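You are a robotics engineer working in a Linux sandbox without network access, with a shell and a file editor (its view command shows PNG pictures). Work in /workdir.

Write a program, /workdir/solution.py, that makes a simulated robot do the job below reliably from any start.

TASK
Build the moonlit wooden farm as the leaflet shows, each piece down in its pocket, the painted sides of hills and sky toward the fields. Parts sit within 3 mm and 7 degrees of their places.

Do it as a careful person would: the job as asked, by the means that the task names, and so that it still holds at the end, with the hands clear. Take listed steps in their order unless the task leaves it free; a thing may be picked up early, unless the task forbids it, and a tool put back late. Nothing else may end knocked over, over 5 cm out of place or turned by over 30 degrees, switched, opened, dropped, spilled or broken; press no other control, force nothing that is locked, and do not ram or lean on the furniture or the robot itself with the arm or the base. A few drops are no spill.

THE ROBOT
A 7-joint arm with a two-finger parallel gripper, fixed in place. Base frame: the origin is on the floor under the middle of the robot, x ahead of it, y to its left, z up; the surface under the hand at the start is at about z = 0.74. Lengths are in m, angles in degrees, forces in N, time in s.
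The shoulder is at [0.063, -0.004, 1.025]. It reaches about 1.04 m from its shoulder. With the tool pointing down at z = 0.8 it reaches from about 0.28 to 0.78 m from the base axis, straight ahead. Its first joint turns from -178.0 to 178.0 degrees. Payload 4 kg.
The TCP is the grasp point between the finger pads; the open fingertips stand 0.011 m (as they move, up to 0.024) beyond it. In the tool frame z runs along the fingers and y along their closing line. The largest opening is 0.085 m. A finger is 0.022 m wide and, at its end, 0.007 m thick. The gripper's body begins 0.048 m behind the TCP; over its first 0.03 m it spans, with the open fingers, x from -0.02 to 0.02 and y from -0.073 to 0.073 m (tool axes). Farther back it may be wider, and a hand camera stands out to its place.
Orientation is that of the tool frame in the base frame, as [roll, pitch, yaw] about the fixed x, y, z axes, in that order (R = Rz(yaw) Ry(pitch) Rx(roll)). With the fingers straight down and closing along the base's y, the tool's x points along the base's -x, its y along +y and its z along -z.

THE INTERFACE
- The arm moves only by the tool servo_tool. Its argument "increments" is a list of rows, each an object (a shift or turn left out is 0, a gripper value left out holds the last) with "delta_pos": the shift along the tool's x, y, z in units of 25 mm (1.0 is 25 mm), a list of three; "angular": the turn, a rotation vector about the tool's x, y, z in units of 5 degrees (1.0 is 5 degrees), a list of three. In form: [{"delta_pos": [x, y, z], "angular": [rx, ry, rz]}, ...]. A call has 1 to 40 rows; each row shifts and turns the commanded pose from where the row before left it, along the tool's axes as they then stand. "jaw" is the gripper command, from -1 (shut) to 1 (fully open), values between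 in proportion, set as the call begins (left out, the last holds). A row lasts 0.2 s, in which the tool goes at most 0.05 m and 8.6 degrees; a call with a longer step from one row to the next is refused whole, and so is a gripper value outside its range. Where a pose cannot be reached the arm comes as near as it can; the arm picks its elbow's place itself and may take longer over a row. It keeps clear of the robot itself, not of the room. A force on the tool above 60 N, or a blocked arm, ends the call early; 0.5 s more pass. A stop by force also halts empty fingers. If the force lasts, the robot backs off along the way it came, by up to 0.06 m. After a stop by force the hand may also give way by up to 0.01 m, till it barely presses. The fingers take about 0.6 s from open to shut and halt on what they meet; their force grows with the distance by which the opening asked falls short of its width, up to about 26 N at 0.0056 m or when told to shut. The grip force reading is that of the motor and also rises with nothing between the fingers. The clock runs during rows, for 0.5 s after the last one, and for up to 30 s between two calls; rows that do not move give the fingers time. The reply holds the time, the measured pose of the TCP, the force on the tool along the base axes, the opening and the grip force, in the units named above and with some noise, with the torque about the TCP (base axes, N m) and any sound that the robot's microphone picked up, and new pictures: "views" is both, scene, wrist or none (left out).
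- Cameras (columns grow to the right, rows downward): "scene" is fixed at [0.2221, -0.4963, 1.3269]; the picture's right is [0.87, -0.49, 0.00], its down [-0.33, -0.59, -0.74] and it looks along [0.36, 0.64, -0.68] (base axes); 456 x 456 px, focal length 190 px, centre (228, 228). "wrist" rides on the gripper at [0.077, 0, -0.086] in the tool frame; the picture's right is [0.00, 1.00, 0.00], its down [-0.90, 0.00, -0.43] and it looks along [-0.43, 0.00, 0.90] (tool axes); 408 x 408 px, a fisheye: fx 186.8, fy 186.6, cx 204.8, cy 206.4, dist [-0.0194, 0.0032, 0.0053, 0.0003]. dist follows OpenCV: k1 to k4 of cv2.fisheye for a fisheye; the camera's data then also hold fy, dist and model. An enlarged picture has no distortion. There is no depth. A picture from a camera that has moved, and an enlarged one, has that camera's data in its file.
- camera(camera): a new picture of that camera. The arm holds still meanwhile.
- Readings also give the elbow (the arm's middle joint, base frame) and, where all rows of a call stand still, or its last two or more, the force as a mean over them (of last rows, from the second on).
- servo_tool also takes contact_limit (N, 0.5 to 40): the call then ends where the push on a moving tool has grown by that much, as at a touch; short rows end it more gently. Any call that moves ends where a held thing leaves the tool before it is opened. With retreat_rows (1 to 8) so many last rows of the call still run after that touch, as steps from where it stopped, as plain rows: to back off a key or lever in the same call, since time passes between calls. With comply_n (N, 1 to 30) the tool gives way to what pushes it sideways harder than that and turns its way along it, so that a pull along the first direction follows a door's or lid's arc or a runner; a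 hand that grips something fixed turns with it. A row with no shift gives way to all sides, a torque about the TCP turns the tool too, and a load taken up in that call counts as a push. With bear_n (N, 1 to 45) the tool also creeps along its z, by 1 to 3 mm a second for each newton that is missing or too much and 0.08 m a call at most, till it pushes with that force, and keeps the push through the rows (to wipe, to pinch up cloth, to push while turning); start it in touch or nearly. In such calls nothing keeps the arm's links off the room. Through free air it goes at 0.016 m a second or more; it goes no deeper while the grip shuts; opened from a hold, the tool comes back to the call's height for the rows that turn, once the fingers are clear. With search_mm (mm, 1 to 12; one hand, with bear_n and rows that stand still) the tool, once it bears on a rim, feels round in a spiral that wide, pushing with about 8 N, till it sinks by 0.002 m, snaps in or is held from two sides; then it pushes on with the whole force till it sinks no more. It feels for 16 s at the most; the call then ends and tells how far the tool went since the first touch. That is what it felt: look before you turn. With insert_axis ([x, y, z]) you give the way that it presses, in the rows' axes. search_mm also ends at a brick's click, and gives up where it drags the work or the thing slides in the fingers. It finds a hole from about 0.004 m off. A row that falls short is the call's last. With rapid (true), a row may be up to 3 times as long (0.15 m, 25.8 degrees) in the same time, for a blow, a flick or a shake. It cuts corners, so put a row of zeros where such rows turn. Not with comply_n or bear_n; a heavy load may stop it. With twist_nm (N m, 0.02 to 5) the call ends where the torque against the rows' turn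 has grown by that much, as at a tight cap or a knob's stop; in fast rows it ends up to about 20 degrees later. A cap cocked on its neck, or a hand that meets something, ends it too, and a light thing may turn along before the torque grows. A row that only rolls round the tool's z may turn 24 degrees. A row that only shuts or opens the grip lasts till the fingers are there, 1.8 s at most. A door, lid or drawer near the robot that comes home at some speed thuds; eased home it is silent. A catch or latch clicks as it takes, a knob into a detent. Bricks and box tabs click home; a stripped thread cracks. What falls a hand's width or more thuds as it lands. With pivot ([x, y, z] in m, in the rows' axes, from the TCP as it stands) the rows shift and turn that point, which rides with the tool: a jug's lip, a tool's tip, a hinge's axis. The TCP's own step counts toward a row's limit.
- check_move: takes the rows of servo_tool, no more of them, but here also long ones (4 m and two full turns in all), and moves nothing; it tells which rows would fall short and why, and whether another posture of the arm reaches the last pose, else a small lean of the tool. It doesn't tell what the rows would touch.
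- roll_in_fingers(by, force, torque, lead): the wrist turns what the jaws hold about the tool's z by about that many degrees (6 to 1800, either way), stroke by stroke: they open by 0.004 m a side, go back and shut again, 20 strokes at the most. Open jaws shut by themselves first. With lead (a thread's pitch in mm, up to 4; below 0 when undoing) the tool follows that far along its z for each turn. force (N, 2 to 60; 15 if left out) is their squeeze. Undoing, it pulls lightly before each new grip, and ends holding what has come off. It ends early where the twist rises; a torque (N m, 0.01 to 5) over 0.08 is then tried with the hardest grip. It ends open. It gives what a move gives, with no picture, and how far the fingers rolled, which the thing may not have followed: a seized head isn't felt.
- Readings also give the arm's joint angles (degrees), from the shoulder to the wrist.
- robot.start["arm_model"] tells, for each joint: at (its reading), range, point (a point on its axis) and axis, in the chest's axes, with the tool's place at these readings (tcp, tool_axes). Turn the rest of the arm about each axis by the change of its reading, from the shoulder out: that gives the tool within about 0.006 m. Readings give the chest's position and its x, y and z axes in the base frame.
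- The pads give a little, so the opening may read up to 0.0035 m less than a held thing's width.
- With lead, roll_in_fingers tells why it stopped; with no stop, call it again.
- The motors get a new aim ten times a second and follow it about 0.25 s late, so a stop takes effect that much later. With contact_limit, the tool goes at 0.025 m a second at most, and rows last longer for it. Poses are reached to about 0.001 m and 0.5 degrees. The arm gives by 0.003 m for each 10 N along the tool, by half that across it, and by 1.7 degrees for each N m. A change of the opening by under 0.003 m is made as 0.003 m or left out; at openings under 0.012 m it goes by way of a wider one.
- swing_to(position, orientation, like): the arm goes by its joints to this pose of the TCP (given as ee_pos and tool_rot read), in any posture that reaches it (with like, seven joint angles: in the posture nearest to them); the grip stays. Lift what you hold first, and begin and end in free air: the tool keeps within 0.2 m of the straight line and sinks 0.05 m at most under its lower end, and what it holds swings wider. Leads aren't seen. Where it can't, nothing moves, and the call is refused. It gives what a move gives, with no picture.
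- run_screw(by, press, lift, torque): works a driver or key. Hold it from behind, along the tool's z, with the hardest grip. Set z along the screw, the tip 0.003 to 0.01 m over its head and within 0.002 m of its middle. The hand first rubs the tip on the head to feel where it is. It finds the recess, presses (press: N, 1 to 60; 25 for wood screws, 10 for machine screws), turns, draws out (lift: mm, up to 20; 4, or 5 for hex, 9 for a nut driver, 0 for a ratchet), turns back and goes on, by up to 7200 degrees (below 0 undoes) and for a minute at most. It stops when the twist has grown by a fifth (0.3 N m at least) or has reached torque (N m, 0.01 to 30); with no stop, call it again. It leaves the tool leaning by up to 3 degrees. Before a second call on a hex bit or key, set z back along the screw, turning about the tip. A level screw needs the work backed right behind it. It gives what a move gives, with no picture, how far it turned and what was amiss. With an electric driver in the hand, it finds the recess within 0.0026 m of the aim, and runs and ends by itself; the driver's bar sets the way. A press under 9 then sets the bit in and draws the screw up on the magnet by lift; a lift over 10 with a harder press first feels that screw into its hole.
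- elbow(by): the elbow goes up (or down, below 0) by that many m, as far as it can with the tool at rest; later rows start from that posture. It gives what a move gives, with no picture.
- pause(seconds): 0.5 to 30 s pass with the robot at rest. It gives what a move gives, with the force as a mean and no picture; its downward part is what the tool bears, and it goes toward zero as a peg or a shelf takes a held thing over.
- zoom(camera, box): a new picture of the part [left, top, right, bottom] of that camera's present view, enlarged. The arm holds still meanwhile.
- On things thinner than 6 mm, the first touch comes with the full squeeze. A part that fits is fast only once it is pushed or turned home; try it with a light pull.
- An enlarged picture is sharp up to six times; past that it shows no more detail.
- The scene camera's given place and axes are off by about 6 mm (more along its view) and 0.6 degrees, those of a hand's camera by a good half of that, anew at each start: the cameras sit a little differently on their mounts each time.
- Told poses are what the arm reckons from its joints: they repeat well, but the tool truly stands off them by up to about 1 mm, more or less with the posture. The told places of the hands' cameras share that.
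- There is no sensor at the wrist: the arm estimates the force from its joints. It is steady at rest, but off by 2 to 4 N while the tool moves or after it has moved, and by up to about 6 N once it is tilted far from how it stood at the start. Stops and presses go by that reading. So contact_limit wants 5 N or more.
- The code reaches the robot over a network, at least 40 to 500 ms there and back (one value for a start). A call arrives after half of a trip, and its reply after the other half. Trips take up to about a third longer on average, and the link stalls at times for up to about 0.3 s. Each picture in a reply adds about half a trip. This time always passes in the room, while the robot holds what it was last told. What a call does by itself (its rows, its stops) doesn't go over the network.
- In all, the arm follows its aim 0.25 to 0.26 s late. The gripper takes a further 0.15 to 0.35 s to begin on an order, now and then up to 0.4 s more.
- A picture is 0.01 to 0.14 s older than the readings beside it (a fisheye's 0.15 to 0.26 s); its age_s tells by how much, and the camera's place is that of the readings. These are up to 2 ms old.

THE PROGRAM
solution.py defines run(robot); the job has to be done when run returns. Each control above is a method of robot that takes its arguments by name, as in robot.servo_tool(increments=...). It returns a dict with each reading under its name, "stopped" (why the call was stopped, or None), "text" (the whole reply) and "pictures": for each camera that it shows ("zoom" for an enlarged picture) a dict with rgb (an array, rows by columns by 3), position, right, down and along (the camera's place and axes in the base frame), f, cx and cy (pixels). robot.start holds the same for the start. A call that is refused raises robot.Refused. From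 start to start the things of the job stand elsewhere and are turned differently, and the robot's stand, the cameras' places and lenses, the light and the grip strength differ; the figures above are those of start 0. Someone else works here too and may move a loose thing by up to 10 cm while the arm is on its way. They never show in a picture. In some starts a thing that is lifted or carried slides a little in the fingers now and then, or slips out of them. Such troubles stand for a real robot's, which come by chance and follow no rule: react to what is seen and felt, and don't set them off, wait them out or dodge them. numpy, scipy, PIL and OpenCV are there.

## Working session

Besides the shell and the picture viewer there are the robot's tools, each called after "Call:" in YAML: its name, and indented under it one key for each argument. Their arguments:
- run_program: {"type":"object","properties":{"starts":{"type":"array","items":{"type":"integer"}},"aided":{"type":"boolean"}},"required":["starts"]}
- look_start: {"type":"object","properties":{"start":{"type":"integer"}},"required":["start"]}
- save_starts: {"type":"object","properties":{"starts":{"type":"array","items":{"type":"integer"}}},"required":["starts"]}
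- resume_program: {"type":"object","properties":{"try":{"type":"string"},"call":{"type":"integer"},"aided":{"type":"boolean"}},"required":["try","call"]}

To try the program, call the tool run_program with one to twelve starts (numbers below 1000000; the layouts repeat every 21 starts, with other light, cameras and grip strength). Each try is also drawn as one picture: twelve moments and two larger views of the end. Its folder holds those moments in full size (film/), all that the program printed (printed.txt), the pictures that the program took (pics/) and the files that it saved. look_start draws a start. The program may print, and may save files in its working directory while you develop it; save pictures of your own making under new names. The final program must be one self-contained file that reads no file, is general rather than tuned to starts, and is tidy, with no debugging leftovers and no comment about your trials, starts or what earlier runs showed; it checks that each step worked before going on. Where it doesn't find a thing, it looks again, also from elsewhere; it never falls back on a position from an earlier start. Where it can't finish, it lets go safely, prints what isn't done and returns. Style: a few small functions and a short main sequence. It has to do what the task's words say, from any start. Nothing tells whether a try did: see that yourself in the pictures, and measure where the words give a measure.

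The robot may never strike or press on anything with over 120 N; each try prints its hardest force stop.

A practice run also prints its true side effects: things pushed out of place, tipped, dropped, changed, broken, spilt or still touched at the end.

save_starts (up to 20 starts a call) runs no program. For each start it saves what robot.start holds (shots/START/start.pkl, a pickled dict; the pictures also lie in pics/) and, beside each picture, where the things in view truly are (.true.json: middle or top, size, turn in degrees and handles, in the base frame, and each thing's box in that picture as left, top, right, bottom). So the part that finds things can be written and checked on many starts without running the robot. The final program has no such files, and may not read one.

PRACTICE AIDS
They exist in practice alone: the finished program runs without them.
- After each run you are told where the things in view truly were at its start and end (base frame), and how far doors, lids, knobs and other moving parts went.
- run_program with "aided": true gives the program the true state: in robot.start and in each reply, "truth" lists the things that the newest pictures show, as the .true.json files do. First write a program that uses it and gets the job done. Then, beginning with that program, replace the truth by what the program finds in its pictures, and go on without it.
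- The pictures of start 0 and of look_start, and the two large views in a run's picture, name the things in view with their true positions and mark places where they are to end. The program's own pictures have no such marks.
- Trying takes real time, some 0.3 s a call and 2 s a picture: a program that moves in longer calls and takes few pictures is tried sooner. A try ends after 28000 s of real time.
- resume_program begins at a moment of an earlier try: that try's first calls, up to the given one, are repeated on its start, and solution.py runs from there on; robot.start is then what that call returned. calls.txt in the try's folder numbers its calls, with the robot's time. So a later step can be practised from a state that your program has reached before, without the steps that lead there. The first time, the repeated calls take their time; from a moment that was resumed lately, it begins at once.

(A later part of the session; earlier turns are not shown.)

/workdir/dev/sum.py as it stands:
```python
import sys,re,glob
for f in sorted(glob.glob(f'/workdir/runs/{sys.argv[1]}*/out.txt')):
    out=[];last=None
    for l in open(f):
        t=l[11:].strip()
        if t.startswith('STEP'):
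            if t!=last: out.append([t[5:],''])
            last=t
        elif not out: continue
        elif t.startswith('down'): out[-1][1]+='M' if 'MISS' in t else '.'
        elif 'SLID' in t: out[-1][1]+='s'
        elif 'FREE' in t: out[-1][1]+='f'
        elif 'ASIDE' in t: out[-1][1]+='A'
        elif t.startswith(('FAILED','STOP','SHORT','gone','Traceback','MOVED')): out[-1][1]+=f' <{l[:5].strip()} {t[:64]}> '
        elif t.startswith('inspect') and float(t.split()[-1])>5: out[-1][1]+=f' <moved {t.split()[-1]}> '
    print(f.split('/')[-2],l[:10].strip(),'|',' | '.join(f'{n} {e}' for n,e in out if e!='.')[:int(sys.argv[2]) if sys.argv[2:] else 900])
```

Call:
run_program:
  starts: [87,93,94,95,97,100,102,103,104,91,92,90]

```text
start 87: the program ran to its end; ended at 936 s after 621 calls; force stops 0; side effects: none; picture: runs/026_start87/film.png
truly, at the start (base frame, m): night sky panel middle [0.614, -0.224, 0.823], turned -135.0 degrees; olive hill panel middle [0.576, -0.185, 0.801], turned -135.0 degrees; wide green hill middle [0.581, -0.103, 0.79], turned -135.0 degrees; narrow green hill middle [0.487, -0.196, 0.789], turned -135.0 degrees; wooden moon middle [0.554, -0.037, 0.821], turned -135.0 degrees; wooden tree middle [0.503, -0.354, 0.782], turned -49.0 degrees; wooden tree middle [0.349, -0.139, 0.782], turned -83.0 degrees; wooden tree middle [0.561, -0.33, 0.773], turned 142.0 degrees; green field tile middle [0.443, -0.03, 0.758], turned -92.0 degrees; red field tile middle [0.52, 0.001, 0.758], turned -100.0 degrees; olive field tile middle [0.383, -0.082, 0.758], turned 70.0 degrees; wooden barn middle [0.136, -0.433, 0.769], turned 49.0 degrees; barn roof middle [0.11, -0.368, 0.76], turned 14.0 degrees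; wooden farmhouse middle [0.255, -0.563, 0.771], turned 179.0 degrees; farmhouse roof middle [0.167, -0.249, 0.761], turned -126.0 degrees; wooden chimney middle [0.177, -0.629, 0.763], turned 56.0 degrees
truly, at the end (base frame, m): night sky panel middle [0.398, -0.403, 0.831], turned -135.0 degrees; olive hill panel middle [0.371, -0.376, 0.809], turned -135.0 degrees; wide green hill middle [0.399, -0.317, 0.798], turned -135.0 degrees; narrow green hill middle [0.303, -0.414, 0.797], turned -135.0 degrees; wooden moon middle [0.359, -0.414, 0.829], turned -135.0 degrees; wooden tree middle [0.316, -0.363, 0.794], turned -31.0 degrees; wooden tree middle [0.341, -0.339, 0.794], turned -135.0 degrees; wooden tree middle [0.221, -0.385, 0.794], turned -177.0 degrees; green field tile middle [0.338, -0.237, 0.77], turned -90.0 degrees; red field tile middle [0.295, -0.279, 0.77], turned -179.0 degrees; olive field tile middle [0.253, -0.322, 0.77], turned 0.0 degrees; wooden barn middle [0.396, -0.259, 0.781], turned 45.0 degrees; barn roof middle [0.396, -0.259, 0.808], turned 45.0 degrees; wooden farmhouse middle [0.275, -0.391, 0.783], turned -135.0 degrees; farmhouse roof middle [0.275, -0.39, 0.813], turned -135.0 degrees; wooden chimney middle [0.275, -0.391, 0.825], turned 45.0 degrees
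The farm is built.

start 93: the program ran to its end; ended at 1702 s after 1016 calls; force stops 0; side effects: farm silo dome on the floor; picture: runs/026_start93/film.png
truly, at the start (base frame, m): night sky panel middle [0.721, -0.189, 0.823], turned -135.0 degrees; olive hill panel middle [0.682, -0.15, 0.801], turned -135.0 degrees; wide green hill middle [0.687, -0.067, 0.79], turned -135.0 degrees; narrow green hill middle [0.593, -0.161, 0.789], turned -135.0 degrees; wooden moon middle [0.66, -0.002, 0.821], turned -135.0 degrees; wooden tree middle [0.769, -0.217, 0.773], turned 57.0 degrees; wooden tree middle [0.572, -0.09, 0.786], turned -135.0 degrees; wooden tree middle [0.354, -0.183, 0.782], turned -139.0 degrees; green field tile middle [0.544, -0.012, 0.758], turned -135.0 degrees; red field tile middle [0.593, 0.037, 0.758], turned -135.0 degrees; olive field tile middle [0.516, -0.078, 0.758], turned 89.0 degrees; wooden barn middle [0.295, -0.591, 0.769], turned 102.0 degrees; barn roof middle [0.068, -0.424, 0.76], turned -73.0 degrees; wooden farmhouse middle [0.289, -0.415, 0.771], turned 180.0 degrees; farmhouse roof middle [0.144, -0.54, 0.761], turned 154.0 degrees; wooden chimney middle [0.233, -0.301, 0.763], turned -2.0 degrees
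truly, at the end (base frame, m): night sky panel middle [0.484, -0.318, 0.805], turned -126.0 degrees; olive hill panel middle [0.682, -0.15, 0.801], turned -135.0 degrees; wide green hill middle [0.687, -0.067, 0.79], turned -135.0 degrees; narrow green hill middle [0.593, -0.161, 0.789], turned -135.0 degrees; wooden moon middle [0.661, -0.002, 0.821], turned -135.0 degrees; wooden tree middle [0.327, -0.349, 0.794], turned 42.0 degrees; wooden tree middle [0.419, -0.325, 0.794], turned 174.0 degrees; wooden tree middle [0.442, -0.3, 0.794], turned -146.0 degrees; green field tile middle [0.443, -0.202, 0.77], turned 180.0 degrees; red field tile middle [0.401, -0.244, 0.77], turned 180.0 degrees; olive field tile middle [0.359, -0.287, 0.77], turned 90.0 degrees; wooden barn middle [0.502, -0.225, 0.781], turned -135.0 degrees; barn roof middle [0.501, -0.225, 0.808], turned 45.0 degrees; wooden farmhouse middle [0.381, -0.355, 0.783], turned -135.0 degrees; farmhouse roof middle [0.381, -0.355, 0.813], turned -135.0 degrees; wooden chimney middle [0.233, -0.301, 0.763], turned -2.0 degrees
Not done: chimney, wide hill, narrow hill, olive hill, moon, sky

start 94: the program ran to its end; ended at 1333 s after 725 calls; force stops 0; side effects: none; picture: runs/026_start94/film.png
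truly, at the start (base frame, m): night sky panel middle [0.685, -0.224, 0.823], turned -135.0 degrees; olive hill panel middle [0.646, -0.185, 0.801], turned -135.0 degrees; wide green hill middle [0.651, -0.103, 0.79], turned -135.0 degrees; narrow green hill middle [0.558, -0.196, 0.789], turned -135.0 degrees; wooden moon middle [0.625, -0.037, 0.821], turned -135.0 degrees; wooden tree middle [0.386, -0.171, 0.782], turned -156.0 degrees; wooden tree middle [0.579, -0.083, 0.786], turned -45.0 degrees; wooden tree middle [0.73, -0.245, 0.773], turned -128.0 degrees; green field tile middle [0.52, -0.076, 0.758], turned -103.0 degrees; red field tile middle [0.558, 0.002, 0.758], turned -135.0 degrees; olive field tile middle [0.341, -0.216, 0.758], turned 152.0 degrees; wooden barn middle [0.256, -0.549, 0.769], turned 149.0 degrees; barn roof middle [0.062, -0.44, 0.76], turned -57.0 degrees; wooden farmhouse middle [0.244, -0.641, 0.771], turned -68.0 degrees; farmhouse roof middle [0.124, -0.626, 0.761], turned -90.0 degrees; wooden chimney middle [0.206, -0.315, 0.763], turned -112.0 degrees
truly, at the end (base frame, m): night sky panel middle [0.469, -0.403, 0.831], turned -135.0 degrees; olive hill panel middle [0.442, -0.376, 0.809], turned -135.0 degrees; wide green hill middle [0.47, -0.316, 0.798], turned -135.0 degrees; narrow green hill middle [0.373, -0.413, 0.797], turned -135.0 degrees; wooden moon middle [0.43, -0.415, 0.829], turned -135.0 degrees; wooden tree middle [0.411, -0.338, 0.794], turned -166.0 degrees; wooden tree middle [0.387, -0.364, 0.794], turned -97.0 degrees; wooden tree middle [0.292, -0.385, 0.794], turned -76.0 degrees; green field tile middle [0.408, -0.237, 0.77], turned -90.0 degrees; red field tile middle [0.366, -0.28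, 0.77], turned -180.0 degrees; olive field tile middle [0.324, -0.322, 0.77], turned -180.0 degrees; wooden barn middle [0.467, -0.259, 0.781], turned -135.0 degrees; barn roof middle [0.467, -0.259, 0.808], turned 45.0 degrees; wooden farmhouse middle [0.346, -0.391, 0.783], turned -135.0 degrees; farmhouse roof middle [0.346, -0.391, 0.813], turned -135.0 degrees; wooden chimney middle [0.347, -0.391, 0.825], turned -135.0 degrees
The farm is built.

start 95: the program ran to its end; ended at 1285 s after 741 calls; force stops 0; side effects: none; picture: runs/026_start95/film.png
truly, at the start (base frame, m): night sky panel middle [0.756, -0.224, 0.823], turned -135.0 degrees; olive hill panel middle [0.717, -0.185, 0.801], turned -135.0 degrees; wide green hill middle [0.722, -0.103, 0.79], turned -135.0 degrees; narrow green hill middle [0.629, -0.196, 0.789], turned -135.0 degrees; wooden moon middle [0.696, -0.037, 0.821], turned -135.0 degrees; wooden tree middle [0.544, -0.084, 0.782], turned -83.0 degrees; wooden tree middle [0.607, -0.125, 0.786], turned -135.0 degrees; wooden tree middle [0.721, -0.333, 0.773], turned 39.0 degrees; green field tile middle [0.579, -0.047, 0.758], turned -135.0 degrees; red field tile middle [0.639, -0.023, 0.758], turned 146.0 degrees; olive field tile middle [0.514, -0.137, 0.758], turned -173.0 degrees; wooden barn middle [0.19, -0.658, 0.766], turned 98.0 degrees; barn roof middle [0.128, -0.441, 0.76], turned -65.0 degrees; wooden farmhouse middle [0.405, -0.551, 0.771], turned 25.0 degrees; farmhouse roof middle [0.273, -0.315, 0.761], turned 76.0 degrees; wooden silo middle [0.353, -0.622, 0.78], turned -108.0 degrees
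truly, at the end (base frame, m): night sky panel middle [0.54, -0.403, 0.831], turned -135.0 degrees; olive hill panel middle [0.513, -0.376, 0.809], turned -135.0 degrees; wide green hill middle [0.541, -0.317, 0.798], turned -135.0 degrees; narrow green hill middle [0.444, -0.414, 0.797], turned -135.0 degrees; wooden moon middle [0.501, -0.414, 0.829], turned -135.0 degrees; wooden tree middle [0.482, -0.339, 0.794], turned -114.0 degrees; wooden tree middle [0.457, -0.364, 0.794], turned -134.0 degrees; wooden tree middle [0.363, -0.385, 0.794], turned 0.0 degrees; green field tile middle [0.479, -0.237, 0.77], turned 180.0 degrees; red field tile middle [0.437, -0.279, 0.77], turned 90.0 degrees; olive field tile middle [0.394, -0.322, 0.77], turned 180.0 degrees; wooden barn middle [0.537, -0.26, 0.781], turned -135.0 degrees; barn roof middle [0.537, -0.26, 0.808], turned 45.0 degrees; wooden farmhouse middle [0.417, -0.39, 0.783], turned 45.0 degrees; farmhouse roof middle [0.417, -0.391, 0.813], turned 45.0 degrees; wooden chimney middle [0.417, -0.391, 0.825], turned 135.0 degrees
The farm is built.

start 97: the program ran to its end; ended at 1017 s after 651 calls; force stops 0; side effects: none; picture: runs/026_start97/film.png
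truly, at the start (base frame, m): night sky panel middle [0.685, -0.224, 0.823], turned -135.0 degrees; olive hill panel middle [0.646, -0.185, 0.801], turned -135.0 degrees; wide green hill middle [0.651, -0.103, 0.79], turned -135.0 degrees; narrow green hill middle [0.558, -0.196, 0.789], turned -135.0 degrees; wooden moon middle [0.625, -0.037, 0.821], turned -135.0 degrees; wooden tree middle [0.397, -0.164, 0.782], turned 57.0 degrees; wooden tree middle [0.537, -0.125, 0.786], turned -135.0 degrees; wooden tree middle [0.356, -0.186, 0.782], turned -32.0 degrees; green field tile middle [0.508, -0.047, 0.758], turned -135.0 degrees; red field tile middle [0.558, 0.002, 0.758], turned -135.0 degrees; olive field tile middle [0.441, -0.113, 0.758], turned -156.0 degrees; wooden barn middle [0.146, -0.643, 0.769], turned 55.0 degrees; barn roof middle [0.232, -0.545, 0.76], turned -15.0 degrees; wooden farmhouse middle [0.231, -0.629, 0.771], turned 125.0 degrees; farmhouse roof middle [0.141, -0.475, 0.761], turned 90.0 degrees; wooden chimney middle [0.126, -0.605, 0.763], turned -75.0 degrees
truly, at the end (base frame, m): night sky panel middle [0.469, -0.403, 0.831], turned -135.0 degrees; olive hill panel middle [0.441, -0.377, 0.809], turned -135.0 degrees; wide green hill middle [0.47, -0.317, 0.798], turned -135.0 degrees; narrow green hill middle [0.373, -0.414, 0.797], turned -135.0 degrees; wooden moon middle [0.43, -0.414, 0.829], turned -135.0 degrees; wooden tree middle [0.387, -0.364, 0.794], turned 31.0 degrees; wooden tree middle [0.292, -0.385, 0.794], turned 179.0 degrees; wooden tree middle [0.411, -0.339, 0.794], turned -47.0 degrees; green field tile middle [0.409, -0.237, 0.77], turned -180.0 degrees; red field tile middle [0.365, -0.28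, 0.77], turned 90.0 degrees; olive field tile middle [0.324, -0.322, 0.77], turned -180.0 degrees; wooden barn middle [0.467, -0.26, 0.781], turned 45.0 degrees; barn roof middle [0.467, -0.259, 0.808], turned 45.0 degrees; wooden farmhouse middle [0.346, -0.391, 0.783], turned -135.0 degrees; farmhouse roof middle [0.346, -0.391, 0.813], turned 45.0 degrees; wooden chimney middle [0.346, -0.391, 0.825], turned -45.0 degrees
The farm is built.

start 100: the program ran to its end; ended at 1124 s after 762 calls; force stops 0; side effects: none; picture: runs/026_start100/film.png
truly, at the start (base frame, m): night sky panel middle [0.685, -0.295, 0.823], turned -135.0 degrees; olive hill panel middle [0.646, -0.256, 0.801], turned -135.0 degrees; wide green hill middle [0.651, -0.173, 0.79], turned -135.0 degrees; narrow green hill middle [0.558, -0.267, 0.789], turned -135.0 degrees; wooden moon middle [0.625, -0.107, 0.821], turned -135.0 degrees; wooden tree middle [0.529, -0.132, 0.782], turned -62.0 degrees; wooden tree middle [0.537, -0.196, 0.786], turned -135.0 degrees; wooden tree middle [0.431, -0.204, 0.782], turned 62.0 degrees; green field tile middle [0.652, -0.386, 0.754], turned -69.0 degrees; red field tile middle [0.559, -0.088, 0.758], turned 41.0 degrees; olive field tile middle [0.5, -0.172, 0.758], turned 137.0 degrees; wooden barn middle [0.351, -0.629, 0.769], turned 74.0 degrees; barn roof middle [0.178, -0.361, 0.758], turned 167.0 degrees; wooden farmhouse middle [0.101, -0.469, 0.771], turned 79.0 degrees; farmhouse roof middle [0.129, -0.687, 0.761], turned 134.0 degrees; wooden chimney middle [0.21, -0.749, 0.763], turned 101.0 degrees
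truly, at the end (base frame, m): night sky panel middle [0.469, -0.474, 0.831], turned -135.0 degrees; olive hill panel middle [0.442, -0.447, 0.809], turned -135.0 degrees; wide green hill middle [0.47, -0.387, 0.798], turned -135.0 degrees; narrow green hill middle [0.373, -0.485, 0.797], turned -135.0 degrees; wooden moon middle [0.43, -0.485, 0.829], turned -135.0 degrees; wooden tree middle [0.411, -0.409, 0.794], turned -104.0 degrees; wooden tree middle [0.292, -0.456, 0.794], turned -178.0 degrees; wooden tree middle [0.387, -0.434, 0.794], turned 44.0 degrees; green field tile middle [0.409, -0.307, 0.77], turned -90.0 degrees; red field tile middle [0.366, -0.35, 0.77], turned 0.0 degrees; olive field tile middle [0.324, -0.393, 0.77], turned 90.0 degrees; wooden barn middle [0.466, -0.331, 0.781], turned 45.0 degrees; barn roof middle [0.466, -0.33, 0.808], turned -135.0 degrees; wooden farmhouse middle [0.346, -0.461, 0.783], turned 45.0 degrees; farmhouse roof middle [0.346, -0.461, 0.813], turned -135.0 degrees; wooden chimney middle [0.346, -0.461, 0.825], turned 135.0 degrees
The farm is built.

start 102: the program ran to its end; ended at 1080 s after 752 calls; force stops 0; side effects: none; picture: runs/026_start102/film.png
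truly, at the start (base frame, m): night sky panel middle [0.721, -0.118, 0.823], turned -135.0 degrees; olive hill panel middle [0.682, -0.079, 0.801], turned -135.0 degrees; wide green hill middle [0.687, 0.003, 0.79], turned -135.0 degrees; narrow green hill middle [0.593, -0.09, 0.789], turned -135.0 degrees; wooden moon middle [0.66, 0.069, 0.821], turned -135.0 degrees; wooden tree middle [0.614, 0.023, 0.786], turned -135.0 degrees; wooden tree middle [0.572, -0.019, 0.786], turned -135.0 degrees; wooden tree middle [0.44, -0.054, 0.782], turned 132.0 degrees; green field tile middle [0.561, 0.071, 0.758], turned 94.0 degrees; red field tile middle [0.625, 0.113, 0.758], turned 176.0 degrees; olive field tile middle [0.502, -0.009, 0.758], turned -17.0 degrees; wooden barn middle [0.242, -0.577, 0.769], turned -39.0 degrees; barn roof middle [0.125, -0.508, 0.759], turned 94.0 degrees; wooden farmhouse middle [0.094, -0.383, 0.771], turned -9.0 degrees; farmhouse roof middle [0.367, -0.449, 0.761], turned -145.0 degrees; wooden chimney middle [0.25, -0.44, 0.763], turned -12.0 degrees
truly, at the end (base frame, m): night sky panel middle [0.504, -0.297, 0.831], turned -135.0 degrees; olive hill panel middle [0.477, -0.27, 0.809], turned -135.0 degrees; wide green hill middle [0.505, -0.211, 0.798], turned -135.0 degrees; narrow green hill middle [0.408, -0.308, 0.797], turned -135.0 degrees; wooden moon middle [0.465, -0.309, 0.829], turned -135.0 degrees; wooden tree middle [0.327, -0.279, 0.794], turned 180.0 degrees; wooden tree middle [0.446, -0.233, 0.794], turned -178.0 degrees; wooden tree middle [0.422, -0.257, 0.794], turned 104.0 degrees; green field tile middle [0.444, -0.131, 0.77], turned 90.0 degrees; red field tile middle [0.401, -0.174, 0.77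], turned -180.0 degrees; olive field tile middle [0.359, -0.216, 0.77], turned -90.0 degrees; wooden barn middle [0.502, -0.154, 0.781], turned 45.0 degrees; barn roof middle [0.502, -0.154, 0.808], turned -135.0 degrees; wooden farmhouse middle [0.381, -0.285, 0.783], turned 45.0 degrees; farmhouse roof middle [0.381, -0.285, 0.813], turned -135.0 degrees; wooden chimney middle [0.382, -0.285, 0.825], turned 45.0 degrees
The farm is built.

start 103: the program ran to its end; ended at 1116 s after 664 calls; force stops 0; side effects: none; picture: runs/026_start103/film.png
truly, at the start (base frame, m): night sky panel middle [0.65, -0.189, 0.823], turned -135.0 degrees; olive hill panel middle [0.611, -0.15, 0.801], turned -135.0 degrees; wide green hill middle [0.616, -0.067, 0.79], turned -135.0 degrees; narrow green hill middle [0.523, -0.161, 0.789], turned -135.0 degrees; wooden moon middle [0.59, -0.002, 0.821], turned -135.0 degrees; wooden tree middle [0.544, -0.047, 0.786], turned -135.0 degrees; wooden tree middle [0.407, -0.096, 0.782], turned -115.0 degrees; wooden tree middle [0.5, -0.361, 0.782], turned -113.0 degrees; green field tile middle [0.473, -0.012, 0.758], turned -135.0 degrees; red field tile middle [0.554, 0.026, 0.758], turned -135.0 degrees; olive field tile middle [0.298, -0.185, 0.758], turned 83.0 degrees; wooden barn middle [0.154, -0.627, 0.769], turned 68.0 degrees; barn roof middle [0.22, -0.458, 0.76], turned -94.0 degrees; wooden farmhouse middle [0.114, -0.568, 0.771], turned -74.0 degrees; farmhouse roof middle [0.088, -0.447, 0.761], turned 178.0 degrees; wooden chimney middle [0.311, -0.546, 0.763], turned 67.0 degrees
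truly, at the end (base frame, m): night sky panel middle [0.434, -0.368, 0.831], turned -135.0 degrees; olive hill panel middle [0.407, -0.341, 0.809], turned -135.0 degrees; wide green hill middle [0.435, -0.282, 0.798], turned -135.0 degrees; narrow green hill middle [0.337, -0.379, 0.797], turned -135.0 degrees; wooden moon middle [0.395, -0.379, 0.829], turned -135.0 degrees; wooden tree middle [0.256, -0.35, 0.794], turned 180.0 degrees; wooden tree middle [0.376, -0.303, 0.794], turned -147.0 degrees; wooden tree middle [0.351, -0.328, 0.794], turned -108.0 degrees; green field tile middle [0.373, -0.202, 0.77], turned 180.0 degrees; red field tile middle [0.331, -0.244, 0.77], turned -180.0 degrees; olive field tile middle [0.288, -0.287, 0.77], turned 90.0 degrees; wooden barn middle [0.431, -0.225, 0.781], turned 45.0 degrees; barn roof middle [0.431, -0.225, 0.808], turned 45.0 degrees; wooden farmhouse middle [0.31, -0.355, 0.783], turned -135.0 degrees; farmhouse roof middle [0.31, -0.355, 0.813], turned -134.0 degrees; wooden chimney middle [0.31, -0.356, 0.825], turned 46.0 degrees
The farm is built.

start 104: the program ran to its end; ended at 1194 s after 710 calls; force stops 0; side effects: none; picture: runs/026_start104/film.png
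truly, at the start (base frame, m): night sky panel middle [0.721, -0.189, 0.823], turned -135.0 degrees; olive hill panel middle [0.682, -0.15, 0.801], turned -135.0 degrees; wide green hill middle [0.687, -0.067, 0.79], turned -135.0 degrees; narrow green hill middle [0.593, -0.161, 0.789], turned -135.0 degrees; wooden moon middle [0.66, -0.001, 0.821], turned -135.0 degrees; wooden tree middle [0.614, -0.047, 0.786], turned -135.0 degrees; wooden tree middle [0.505, -0.11, 0.782], turned -144.0 degrees; wooden tree middle [0.737, -0.24, 0.773], turned 27.0 degrees; green field tile middle [0.551, -0.042, 0.758], turned -31.0 degrees; red field tile middle [0.611, 0.055, 0.758], turned 131.0 degrees; olive field tile middle [0.457, -0.077, 0.758], turned -65.0 degrees; wooden barn middle [0.191, -0.39, 0.769], turned -8.0 degrees; barn roof middle [0.136, -0.576, 0.76], turned 38.0 degrees; wooden farmhouse middle [0.343, -0.474, 0.771], turned 21.0 degrees; farmhouse roof middle [0.343, -0.153, 0.761], turned 101.0 degrees; wooden chimney middle [0.131, -0.422, 0.763], turned -169.0 degrees
truly, at the end (base frame, m): night sky panel middle [0.504, -0.367, 0.831], turned -135.0 degrees; olive hill panel middle [0.477, -0.341, 0.809], turned -135.0 degrees; wide green hill middle [0.506, -0.281, 0.798], turned -135.0 degrees; narrow green hill middle [0.408, -0.379, 0.797], turned -135.0 degrees; wooden moon middle [0.466, -0.379, 0.829], turned -135.0 degrees; wooden tree middle [0.422, -0.328, 0.794], turned 163.0 degrees; wooden tree middle [0.447, -0.303, 0.794], turned -166.0 degrees; wooden tree middle [0.327, -0.349, 0.794], turned 61.0 degrees; green field tile middle [0.444, -0.202, 0.77], turned -90.0 degrees; red field tile middle [0.401, -0.244, 0.77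], turned 90.0 degrees; olive field tile middle [0.359, -0.286, 0.77], turned -90.0 degrees; wooden barn middle [0.502, -0.225, 0.781], turned 45.0 degrees; barn roof middle [0.502, -0.225, 0.808], turned 45.0 degrees; wooden farmhouse middle [0.381, -0.355, 0.783], turned 45.0 degrees; farmhouse roof middle [0.382, -0.355, 0.813], turned 45.0 degrees; wooden chimney middle [0.382, -0.355, 0.825], turned -136.0 degrees
The farm is built.

start 91: the program ran to its end; ended at 1460 s after 839 calls; force stops 0; side effects: none; picture: runs/026_start91/film.png
truly, at the start (base frame, m): night sky panel middle [0.543, 0.376, 0.823], turned -90.0 degrees; olive hill panel middle [0.488, 0.376, 0.801], turned -90.0 degrees; wide green hill middle [0.433, 0.438, 0.79], turned -90.0 degrees; narrow green hill middle [0.433, 0.306, 0.789], turned -90.0 degrees; wooden moon middle [0.368, 0.466, 0.821], turned -90.0 degrees; wooden tree middle [0.368, 0.401, 0.786], turned -90.0 degrees; wooden tree middle [0.591, 0.346, 0.773], turned 128.0 degrees; wooden tree middle [0.294, 0.108, 0.782], turned -135.0 degrees; green field tile middle [0.315, 0.407, 0.758], turned 160.0 degrees; red field tile middle [0.294, 0.471, 0.758], turned 40.0 degrees; olive field tile middle [0.279, 0.197, 0.758], turned 47.0 degrees; wooden barn middle [0.384, -0.114, 0.769], turned 53.0 degrees; barn roof middle [0.227, -0.165, 0.756], turned -83.0 degrees; wooden farmhouse middle [0.424, -0.298, 0.771], turned 12.0 degrees; farmhouse roof middle [0.391, -0.209, 0.761], turned 32.0 degrees; wooden chimney middle [0.394, -0.334, 0.746], turned 93.0 degrees
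truly, at the end (base frame, m): night sky panel middle [0.516, 0.097, 0.831], turned -90.0 degrees; olive hill panel middle [0.478, 0.097, 0.809], turned -90.0 degrees; wide green hill middle [0.456, 0.159, 0.798], turned -90.0 degrees; narrow green hill middle [0.456, 0.021, 0.797], turned -90.0 degrees; wooden moon middle [0.497, 0.061, 0.829], turned -90.0 degrees; wooden tree middle [0.43, 0.066, 0.794], turned -151.0 degrees; wooden tree middle [0.378, -0.016, 0.794], turned 145.0 degrees; wooden tree middle [0.43, 0.101, 0.794], turned -91.0 degrees; green field tile middle [0.356, 0.171, 0.77], turned 135.0 degrees; red field tile middle [0.356, 0.111, 0.77], turned -45.0 degrees; olive field tile middle [0.356, 0.051, 0.77], turned 45.0 degrees; wooden barn middle [0.413, 0.196, 0.781], turned 90.0 degrees; barn roof middle [0.413, 0.196, 0.808], turned -90.0 degrees; wooden farmhouse middle [0.42, 0.018, 0.783], turned 90.0 degrees; farmhouse roof middle [0.421, 0.018, 0.813], turned 90.0 degrees; wooden chimney middle [0.42, 0.018, 0.825], turned 180.0 degrees
The farm is built.

start 92: the program ran to its end; ended at 1373 s after 865 calls; force stops 0; side effects: none; picture: runs/026_start92/film.png
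truly, at the start (base frame, m): night sky panel middle [0.685, -0.295, 0.823], turned -135.0 degrees; olive hill panel middle [0.646, -0.256, 0.801], turned -135.0 degrees; wide green hill middle [0.651, -0.173, 0.79], turned -135.0 degrees; narrow green hill middle [0.558, -0.267, 0.789], turned -135.0 degrees; wooden moon middle [0.625, -0.108, 0.821], turned -135.0 degrees; wooden tree middle [0.506, -0.187, 0.782], turned -4.0 degrees; wooden tree middle [0.567, -0.481, 0.773], turned -131.0 degrees; green field tile middle [0.517, -0.13, 0.758], turned -135.0 degrees; red field tile middle [0.547, -0.064, 0.758], turned -180.0 degrees; olive field tile middle [0.402, -0.225, 0.758], turned -144.0 degrees; wooden barn middle [0.071, -0.468, 0.767], turned 172.0 degrees; barn roof middle [0.25, -0.656, 0.76], turned -65.0 degrees; wooden farmhouse middle [0.185, -0.7, 0.771], turned 104.0 degrees; farmhouse roof middle [0.001, -0.543, 0.76], turned 141.0 degrees; wooden chimney middle [0.435, -0.577, 0.763], turned 180.0 degrees; wooden silo middle [0.049, -0.593, 0.78], turned -47.0 degrees
truly, at the end (base frame, m): night sky panel middle [0.469, -0.473, 0.831], turned -135.0 degrees; olive hill panel middle [0.442, -0.446, 0.809], turned -135.0 degrees; wide green hill middle [0.47, -0.387, 0.798], turned -135.0 degrees; narrow green hill middle [0.373, -0.484, 0.797], turned -135.0 degrees; wooden moon middle [0.43, -0.485, 0.829], turned -135.0 degrees; wooden tree middle [0.292, -0.455, 0.794], turned -134.0 degrees; wooden tree middle [0.411, -0.409, 0.794], turned -26.0 degrees; wooden tree middle [0.386, -0.434, 0.794], turned -135.0 degrees; green field tile middle [0.409, -0.308, 0.77], turned -180.0 degrees; red field tile middle [0.366, -0.35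, 0.77], turned 90.0 degrees; olive field tile middle [0.324, -0.393, 0.77], turned -180.0 degrees; wooden barn middle [0.467, -0.33, 0.781], turned -135.0 degrees; barn roof middle [0.467, -0.33, 0.808], turned 45.0 degrees; wooden farmhouse middle [0.346, -0.461, 0.783], turned 45.0 degrees; farmhouse roof middle [0.346, -0.461, 0.813], turned -135.0 degrees; wooden chimney middle [0.346, -0.461, 0.825], turned -135.0 degrees
The farm is built.

start 90: the program ran to its end; ended at 951 s after 632 calls; force stops 0; side effects: none; picture: runs/026_start90/film.png
truly, at the start (base frame, m): night sky panel middle [0.295, 0.756, 0.823], turned -45.0 degrees; olive hill panel middle [0.256, 0.717, 0.801], turned -45.0 degrees; wide green hill middle [0.173, 0.722, 0.79], turned -45.0 degrees; narrow green hill middle [0.267, 0.629, 0.789], turned -45.0 degrees; wooden moon middle [0.107, 0.696, 0.821], turned -45.0 degrees; wooden tree middle [0.121, 0.644, 0.782], turned -44.0 degrees; wooden tree middle [0.054, 0.647, 0.782], turned 46.0 degrees; wooden tree middle [0.196, 0.506, 0.782], turned 34.0 degrees; green field tile middle [0.263, 0.426, 0.758], turned 145.0 degrees; red field tile middle [0.105, 0.59, 0.758], turned -28.0 degrees; olive field tile middle [0.151, 0.532, 0.758], turned 76.0 degrees; wooden barn middle [0.616, 0.438, 0.769], turned -25.0 degrees; barn roof middle [0.315, 0.347, 0.76], turned 149.0 degrees; wooden farmhouse middle [0.475, 0.199, 0.771], turned -164.0 degrees; farmhouse roof middle [0.542, 0.267, 0.761], turned -154.0 degrees; wooden chimney middle [0.672, 0.195, 0.763], turned -49.0 degrees
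truly, at the end (base frame, m): night sky panel middle [0.473, 0.539, 0.831], turned -45.0 degrees; olive hill panel middle [0.446, 0.512, 0.809], turned -45.0 degrees; wide green hill middle [0.387, 0.54, 0.798], turned -45.0 degrees; narrow green hill middle [0.484, 0.443, 0.797], turned -45.0 degrees; wooden moon middle [0.485, 0.5, 0.829], turned -45.0 degrees; wooden tree middle [0.455, 0.363, 0.794], turned -43.0 degrees; wooden tree middle [0.434, 0.457, 0.794], turned -14.0 degrees; wooden tree middle [0.409, 0.482, 0.794], turned 16.0 degrees; green field tile middle [0.308, 0.479, 0.77], turned 180.0 degrees; red field tile middle [0.35, 0.437, 0.77], turned -90.0 degrees; olive field tile middle [0.393, 0.394, 0.77], turned 90.0 degrees; wooden barn middle [0.331, 0.537, 0.781], turned -45.0 degrees; barn roof middle [0.331, 0.537, 0.808], turned 135.0 degrees; wooden farmhouse middle [0.461, 0.416, 0.783], turned 135.0 degrees; farmhouse roof middle [0.461, 0.416, 0.813], turned 135.0 degrees; wooden chimney middle [0.46, 0.416, 0.825], turned -45.0 degrees
The farm is built.
```

```bash
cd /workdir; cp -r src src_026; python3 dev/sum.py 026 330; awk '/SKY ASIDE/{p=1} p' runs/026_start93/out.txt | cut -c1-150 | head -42
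```

```text
026_start100 1124 v231 | green tile A.A... | farmhouse roof M. | wide hill Ms.
026_start102 1080 v224 | green tile M. | barn roof MMsMM <563 FAILED the barn roof does not go in> M. | right tree fMMMM. | sky M.
026_start103 1115 v201 | red tile  <172 FAILED the red tile has moved>  <moved 54.38> . | barn s. | pumpkin A.. | right tree f. | wide hill f. | narrow hill s.
026_start104 1194 v221 | right tree A.. | chimney ..
026_start87 936 v194 | moon  <moved 7.08> .
026_start90 951 v196 | 
026_start91 1459 v242 | red tile M. | barn roof MMMMMMMMMMM <760 FAILED the barn roof does not go in>  <773 SHORT 3.06 0.44 [-11.7, 34.0, 5.4, 129.3, 55.4, 21.7, 53.2]>  <774 SHORT 3.50 0.44 [-11.7, 34.0, 5.4, 129.3, 55.4, 21.7, 53.3]>  <775 SHORT 3.76 0.55 [-11.6, 33.9, 5.6, 129.4, 55.7, 21.5, 53.1]> M <moved 7.54> . | chimney  <moved 7.10> A.AM. | mo
026_start92 1373 v253 | barn f. | silo f <426 SHORT 4.43 0.73 [-44.3, 41.4, 4.9, 87.1, -10.2, 52.1, -65.4]>  <427 SHORT 3.82 0.71 [-44.5, 40.8, 4.8, 88.4, -10.4, 50.8, -65.0]>  <428 SHORT 4.30 1.00 [-44.6, 40.5, 4.7, 89.1, -10.5, 50.2, -64.8]> MfMMfMf. | dome A. <moved 12.22> . | right tree A.s. | chimney .. | olive hill  <1138 STOP stopped in row 1: t
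026_start93 1702 v469 | barn  <350 FAILED the barn has moved>  <moved 53.96> . | farmhouse roof  <582 STOP stopped in row 8: the held thing left the tool; the command>  <582 SHORT 105.76 26.79 [-59.2, 35.7, 3.3, 102.6, -2.4, 41.8, -8.2]>  <582 FAILED stopped in row 8: the held thing left the tool; the comma>  <605 STOP None [1.2, -0.5, 0.3] []>  <605 S
026_start94 1332 v223 | right tree A.s. | chimney ..
026_start95 1284 v227 | barn M. | barn roof  <573 STOP stopped in row 6: the held thing left the tool; the command>  <573 FAILED stopped in row 6: the held thing left the tool; the comma>  <595 STOP None [0.2, 0.3, -0.2] []>  <595 SHORT 78.70 3.07 [-9.2, 61.8, -11.7, 2.1, 11.3, 100.8, -0.2]>  <moved 7.85>  <630 STOP stopped in row 5: the held thing lef
026_start97 1017 v204 | barn Ms. | moon . <909 FAILED the moon does not sit home> .
  876 v145   SKY ASIDE
  906 v149   stars 398 0
  906 v149   inspect 0.86 0.83 [115.7 280.4 -17.4] tilt 0 moved 1.42
  906 v149   plan 8.28 [ -0.    0.  139.5] pitch 0.00 twist 61 84
  926 v151   grip 0.87 0.52 gap 9.20 9.00 [ 0.  -0.1  0.4  0.1 -0.1  0.1]
  933 v153   inhand 0.89 0.85 0.75  foot [-0.2  0.1 -0.1] rot [ 0.1 -0.1 -0. ] gap 8.80
  933 v154   board 0.99 [-0.24, 0.16, -0.0, 0.02]
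  955 v154   down n 6 [ 0.4  0.4 -1.3] [0.2 0.1 1.2] [-1.4, -2.3, 0.8] j3 -7.00 
  966 v158   seat 0.88 0.89 [-0.2  0.7 -0.7] [ 0.1  0.4 -0. ]
  966 v158 STEP right tree
  986 v161   inspect 0.79 0.79 [170.1 295.1 -28.2] tilt 0 moved 0.20
  986 v161   plan 13.15 [-1.8  1.  38.8] pitch 10.00 twist -13 8
  998 v162   grip 0.83 0.14 gap 25.60 26.00 [-0.4 -0.   0.1 -0.1  0.   0. ]
 1005 v163   inhand 0.78 0.73 0.69  foot [-0.1  0.5  0. ] rot [-0.1 -0.1 -0. ] gap 25.60
 1005 v164   board 0.72 [-0.06, -0.38, -0.0, 0.04]
 1016 v164   down n 3 [  1.8  -0.1 -10.3] [-0.1 -0.3 -0.7] [0.7, -1.4, 1.0] j3 -0.40 
 1024 v166   seat 0.88 0.89 [-0.   0.5  0.2] [0.6 0.2 0.1]
 1024 v166 STEP chimney
 1024 v166   SKY BACK
 1031 v170   stars 0 0
 1031 v170   inspect 0.80 0.83 [52.1  1.  -9.2] tilt 0 moved 1.32
 1031 v170   plan 9.29 [ -0.    0.  139.5] pitch 0.00 twist 84 61
 1050 v172   grip 0.86 0.21 gap 8.80 9.00 [ 0.1  0.4 -1.4 -0.1  0.  -0.2]
 1054 v172   STOP stopped in row 4: the held thing left the tool; the commanded pose is now the measured one [-0.4, -1.7, 0.5] []
 1054 v172   SHORT 232.50 0.75 [-32.9, 36.2, -0.4, 63.6, 0.5, 80.2, 78.1]
 1054 v172   FAILED stopped in row 4: the held thing left the tool; the commanded pose is now the measured one
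 1056 v172 STEP chimney
 1098 v180   stars 0 0
 1098 v180   SKY BACK
 1114 v184   stars 0 0
 1114 v184   inspect 0.83 0.70 [101.2  30.6   3.2] tilt 62 moved 0.73
 1114 v184   FAILED the sky can't be reached
 1114 v184 STEP chimney
 1114 v184   SKY BACK
 1123 v188   stars 0 0
 1123 v188   inspect 0.84 0.70 [101.4  30.7   3.1] tilt 62 moved 0.27
 1123 v188   FAILED the sky can't be reached
 1123 v188 STEP chimney
 1123 v188   SKY BACK
 1132 v192   stars 0 0
 1132 v192   inspect 0.82 0.70 [101.3  30.5   3.4] tilt 62 moved 0.38
 1132 v192   FAILED the sky can't be reached
```

```bash
cd /workdir; awk '$1>=500 && $1<=850' runs/026_start91/out.txt | grep -v " board " | cut -c1-140 | head -50; echo; awk '$1>=470 && $1<=620' runs/026_start102/out.txt | grep -v " board "| cut -c1-140; echo; grep -c "FAILED stopped" runs/02[0126]_*/out.txt | grep -v ":0" | cut -c6- | tr '\n' ' '; for f in runs/019*/out.txt runs/02[0126]_*/out.txt; do awk -v f=$f '/STEP/{s=$4" "$5} /SKY/{s="sky*"} / grip /{g=$1} /FAILED stopped/{print substr(f,6,12), s, $1-g}' $f; done
```

```text
  505 v83    down n 2 [-0.2 -0.1 -8.7] [-0.3 -0.5 -0.2] [1.6, 0.5, 1.9] j3 6.60 
  513 v85    seat 0.89 0.88 [-0.3 -0.2 -0. ] [ 0.6  1.1 -1.8]
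  513 v85  STEP farmhouse roof
  530 v88    inspect 0.96 0.96 [ -35.7 -305.4  -20.3] tilt 0 moved 1.19
  530 v88    plan 7.62 [-0.  -0.  21.7] pitch 0.00 twist -25 -3
  542 v89    grip 0.93 0.16 gap 55.90 56.00 [ 0.7 -0.3 -1.  -0.1  0.2 -0.1]
  548 v90    inhand 0.89 0.85 0.75  foot [-0.1  0.7 -0.1] rot [ 0.  0. -0.] gap 55.90
  548 v92    base 0.90 [-0.2  0.1 -0.  -0.   0.  -0.2]
  555 v92    down n 0 [ 0.1 -0.1 -6.8] [ 0.3 -0.1 -0. ] [2.8, 0.3, 4.8] j3 2.70 
  563 v94    seat 0.92 0.90 [-0.4  0.2  0.1] [-0.2 -0.7 -0.5]
  563 v94  STEP barn roof
  574 v97    inspect 0.76 0.76 [-198.3 -261.5  -24.5] tilt 0 moved 1.23
  574 v97    plan 241.62 [ 0.   5.1 31.8] pitch 20.00 twist -40 62
  589 v98    grip 0.69 0.24 gap 32.00 32.00 [-0.  -0.  -0.6  0.3 -0.1  0.1]
  598 v99    inhand 0.47 0.39 0.38  foot [-0.4  0.7 -0.2] rot [-0.1 -0.2 -0. ] gap 32.00
  598 v101   base 0.93 [-0.2 -0.3 -0.  -0.   0.  -0.3]
  613 v101   down n 7 [-2.7  0.1 -7.2] [-2.   1.3 -4.4] [1.4, 0.2, 3.3] j3 -13.40 MISS
  616 v102   inhand 0.53 0.42 0.35  foot [-0.1  0.2 -0. ] rot [-0.1  0.  -0.1] gap 32.00
  616 v104   base 0.94 [ 0.  -0.2 -0.  -0.   0.1 -0. ]
  625 v104   down n 2 [-2.6  0.2 -7.2] [-1.5  1.1 -4.8] [0.9, 0.4, 2.8] j3 -13.50 MISS
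  628 v105   inhand 0.49 0.44 0.36  foot [ 0.  -0.1  0. ] rot [-0.1  0.  -0.2] gap 32.00
  628 v107   base 0.94 [ 0.1 -0.1 -0.  -0.   0.1 -0.2]
  641 v107   down n 5 [-2.7  0.  -6.8] [-1.1  0.7 -4.8] [0.6, 0.4, 2.0] j3 -14.30 MISS
  644 v108   inhand 0.49 0.41 0.37  foot [-0.3  0.1 -0.1] rot [-0.  -0.1 -0.1] gap 32.00
  644 v110   base 0.94 [ 0.1  0.3  0.  -0.   0.   0.1]
  654 v110   down n 2 [-2.8 -0.  -6.9] [-0.8  1.4 -4.2] [2.2, -0.5, 3.9] j3 -14.50 MISS
  657 v111   inhand 0.48 0.40 0.39  foot [-0.2 -0.2 -0. ] rot [ 0.  -0.1 -0. ] gap 32.00
  657 v113   base 0.93 [-0.1  0.3  0.  -0.  -0.   0.4]
  672 v113   down n 7 [-2.   0.2 -7.2] [-1.9  0.6 -6.7] [-0.2, -1.3, 2.4] j3 -15.00 MISS
  675 v114   inhand 0.49 0.42 0.37  foot [-0.1 -0.  -0. ] rot [ 0.  -0.1 -0. ] gap 32.00
  675 v116   base 0.94 [-0.  -0.1  0.  -0.   0.   0. ]
  685 v116   down n 2 [-2.4 -0.1 -7.5] [-0.7  1.3 -5.2] [1.2, -1.0, 3.0] j3 -14.20 MISS
  688 v117   inhand 0.49 0.44 0.35  foot [0.  0.1 0. ] rot [-0.  -0.  -0.1] gap 32.00
  688 v119   base 0.94 [ 0.  -0.1 -0.   0.  -0.   0.1]
  698 v119   down n 3 [-2.6 -0.1 -7.4] [-0.6  1.4 -3.9] [0.3, -0.9, 2.5] j3 -14.30 MISS
  701 v120   inhand 0.48 0.40 0.37  foot [-0.3 -0.1 -0.1] rot [ 0.  -0.1  0. ] gap 32.00
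  701 v122   base 0.94 [ 0.2  0.2  0.  -0.   0.  -0.1]
  715 v122   down n 6 [-2.9  0.1 -7.4] [-1.7  0.8 -4.4] [-1.4, 0.1, 1.3] j3 -14.60 MISS
  718 v123   inhand 0.49 0.47 0.36  foot [ 0.2 -0.   0.2] rot [ 0.1 -0.1  0. ] gap 32.00
  718 v125   base 0.94 [-0.4  0.1 -0.  -0.   0.  -0.2]
  727 v125   down n 2 [-2.4  0.1 -7. ] [-2.4  1.  -6.6] [1.4, -1.2, 0.2] j3 -15.00 MISS
  730 v126   inhand 0.49 0.41 0.37  foot [-0.1  0.3 -0. ] rot [-0.1 -0.  -0. ] gap 32.00
  730 v128   base 0.94 [ 0.1 -0.   0.  -0.   0.   0. ]
  743 v128   down n 6 [-2.1 -0.  -7.1] [-1.7  1.4 -6.6] [0.6, 0.3, 1.8] j3 -15.30 MISS
  746 v129   inhand 0.47 0.40 0.36  foot [ 0.1 -0.2  0.1] rot [-0.1  0.  -0.2] gap 32.00
  746 v131   base 0.94 [ 0.1 -0.1  0.  -0.  -0.   0.2]
  760 v131   down n 6 [-2.5 -0.3 -7.2] [-1.3  0.8 -5.6] [0.6, 1.9, 3.1] j3 -15.40 MISS
  760 v131   FAILED the barn roof does not go in
  766 v132   inhand 0.47 0.42 0.37  foot [ 0. -0.  0.] rot [-0.1 -0.  -0.2] gap 32.00
  773 v132   SHORT 3.06 0.44 [-11.7, 34.0, 5.4, 129.3, 55.4, 21.7, 53.2]

  481 v89    grip 0.94 0.13 gap 56.10 56.00 [-0.2 -0.1 -0.3 -0.1 -0.   0.2]
  486 v90    inhand 0.85 0.82 0.72  foot [0.1 0.7 0.1] rot [ 0. -0. -0.] gap 56.10
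  486 v92    base 0.90 [-0.3 -0.2  0.   0.1 -0.   0. ]
  492 v92    down n 0 [ 0.2 -0.1 -8. ] [ 0.6  0.1 -0.1] [-0.8, 0.8, 0.2] j3 7.00 
  498 v94    seat 0.91 0.89 [-0.2  0.1 -0. ] [-0.7  0.6 -0.1]
  498 v94  STEP barn roof
  506 v97    inspect 0.84 0.79 [ -29.  -414.   -19.6] tilt 11 moved 0.84
  506 v97    plan 43.35 [ 0.  -0.  25.9] pitch 0.00 twist -4 64
  517 v98    grip 0.63 0.14 gap 32.00 32.00 [ 0.2  0.2 -1.7 -0.2 -0.   0.1]
  524 v99    inhand 0.63 0.50 0.58  foot [-0.6  1.3 -0.3] rot [ 0.1 -0.1 -0. ] gap 31.70
  524 v101   base 0.94 [-0.3  0.1  0.  -0.   0.  -0. ]
  530 v101   down n 1 [-0.  -0.2 -8.6] [ 0.8  0.3 -4.6] [0.6, -1.3, 1.1] j3 -13.90 MISS
  533 v102   inhand 0.62 0.59 0.58  foot [-0.  -0.3  0.1] rot [ 0.2  0.  -0. ] gap 31.70
  533 v104   base 0.94 [ 0.2 -0.7 -0.  -0.   0.  -0.1]
  540 v104   down n 2 [-0.  -0.2 -7.7] [ 0.2  0.8 -5. ] [0.0, -0.5, 0.6] j3 -14.60 MISS
  542 v105   inhand 0.66 0.66 0.63 SLID foot [-0.  -0.   1.1] rot [ 0.1 -0.1  0. ] gap 31.70
  542 v107   base 0.94 [-0.2  0.2  0.  -0.1 -0.   0.2]
  550 v107   down n 3 [ 0.1  0.1 -7.2] [ 0.3  1.5 -3.4] [-0.8, -1.5, 0.3] j3 -14.50 MISS
  553 v108   inhand 0.73 0.64 0.64  foot [-0.4  0.  -0.2] rot [ 0.1 -0.1  0. ] gap 31.70
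  553 v110   base 0.94 [ 0.4 -0.   0.  -0.1  0.  -0.3]
  563 v110   down n 7 [ 0.3  0.  -7.6] [ 0.3  0.5 -7.5] [-1.5, -1.0, 0.4] j3 -15.20 MISS
  563 v110   FAILED the barn roof does not go in
  568 v111   inhand 0.71 0.69 0.65  foot [ 0.1 -0.3  0.2] rot [ 0.1 -0.   0. ] gap 31.70
  574 v111   down n 2 [ 0.1  0.1 -4.5] [ 0.2  0.  -4. ] [-1.2, -1.0, -0.9] j3 -14.70 MISS
  578 v111 STEP barn roof
  584 v114   inspect 0.83 0.90 [ -86.4 -314.9  -19.2] tilt 0 moved 4.02
  584 v114   plan 43.96 [ 0.  -0.  25.9] pitch 0.00 twist 121 64
  594 v115   grip 0.92 0.12 gap 32.00 32.00 [-0.5  0.4  0.1 -0.  -0.2 -0.1]
  599 v116   inhand 0.91 0.87 0.77  foot [0.4 0.9 0.3] rot [-0.  0. -0.] gap 32.00
  599 v118   base 0.95 [-0.2 -0.3 -0.  -0.   0.   0.1]
  608 v118   down n 3 [ 0.  -0.2 -7.8] [-0.2  0.1 -0.4] [-1.3, -0.1, 2.0] j3 -13.80 
  614 v120   seat 0.93 0.94 [-0.3  0.3  0.5] [-0.1 -1.1 -0.2]
  614 v120 STEP left tree

020_start38/out.txt:1 021_start24/out.txt:1 021_start26/out.txt:1 021_start48/out.txt:1 022_start71/out.txt:1 022_start80/out.txt:2 026_start92/out.txt:1 026_start93/out.txt:2 026_start95/out.txt:2 019_start14/ silo  53
019_start14/ farmhouse roof 4
019_start14/ barn roof 5
019_start14/ olive hill 2
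019_start16/ barn  5
019_start16/ silo  4
020_start38/ right tree 7
021_start24/ wide hill 4
021_start26/ silo  4
021_start48/ dome  4
022_start71/ right tree 5
022_start80/ sky* 5
022_start80/ olive hill 3
026_start92/ olive hill 4
026_start93/ farmhouse roof 5
026_start93/ sky* 4
026_start95/ barn roof 2
026_start95/ barn roof 4
```

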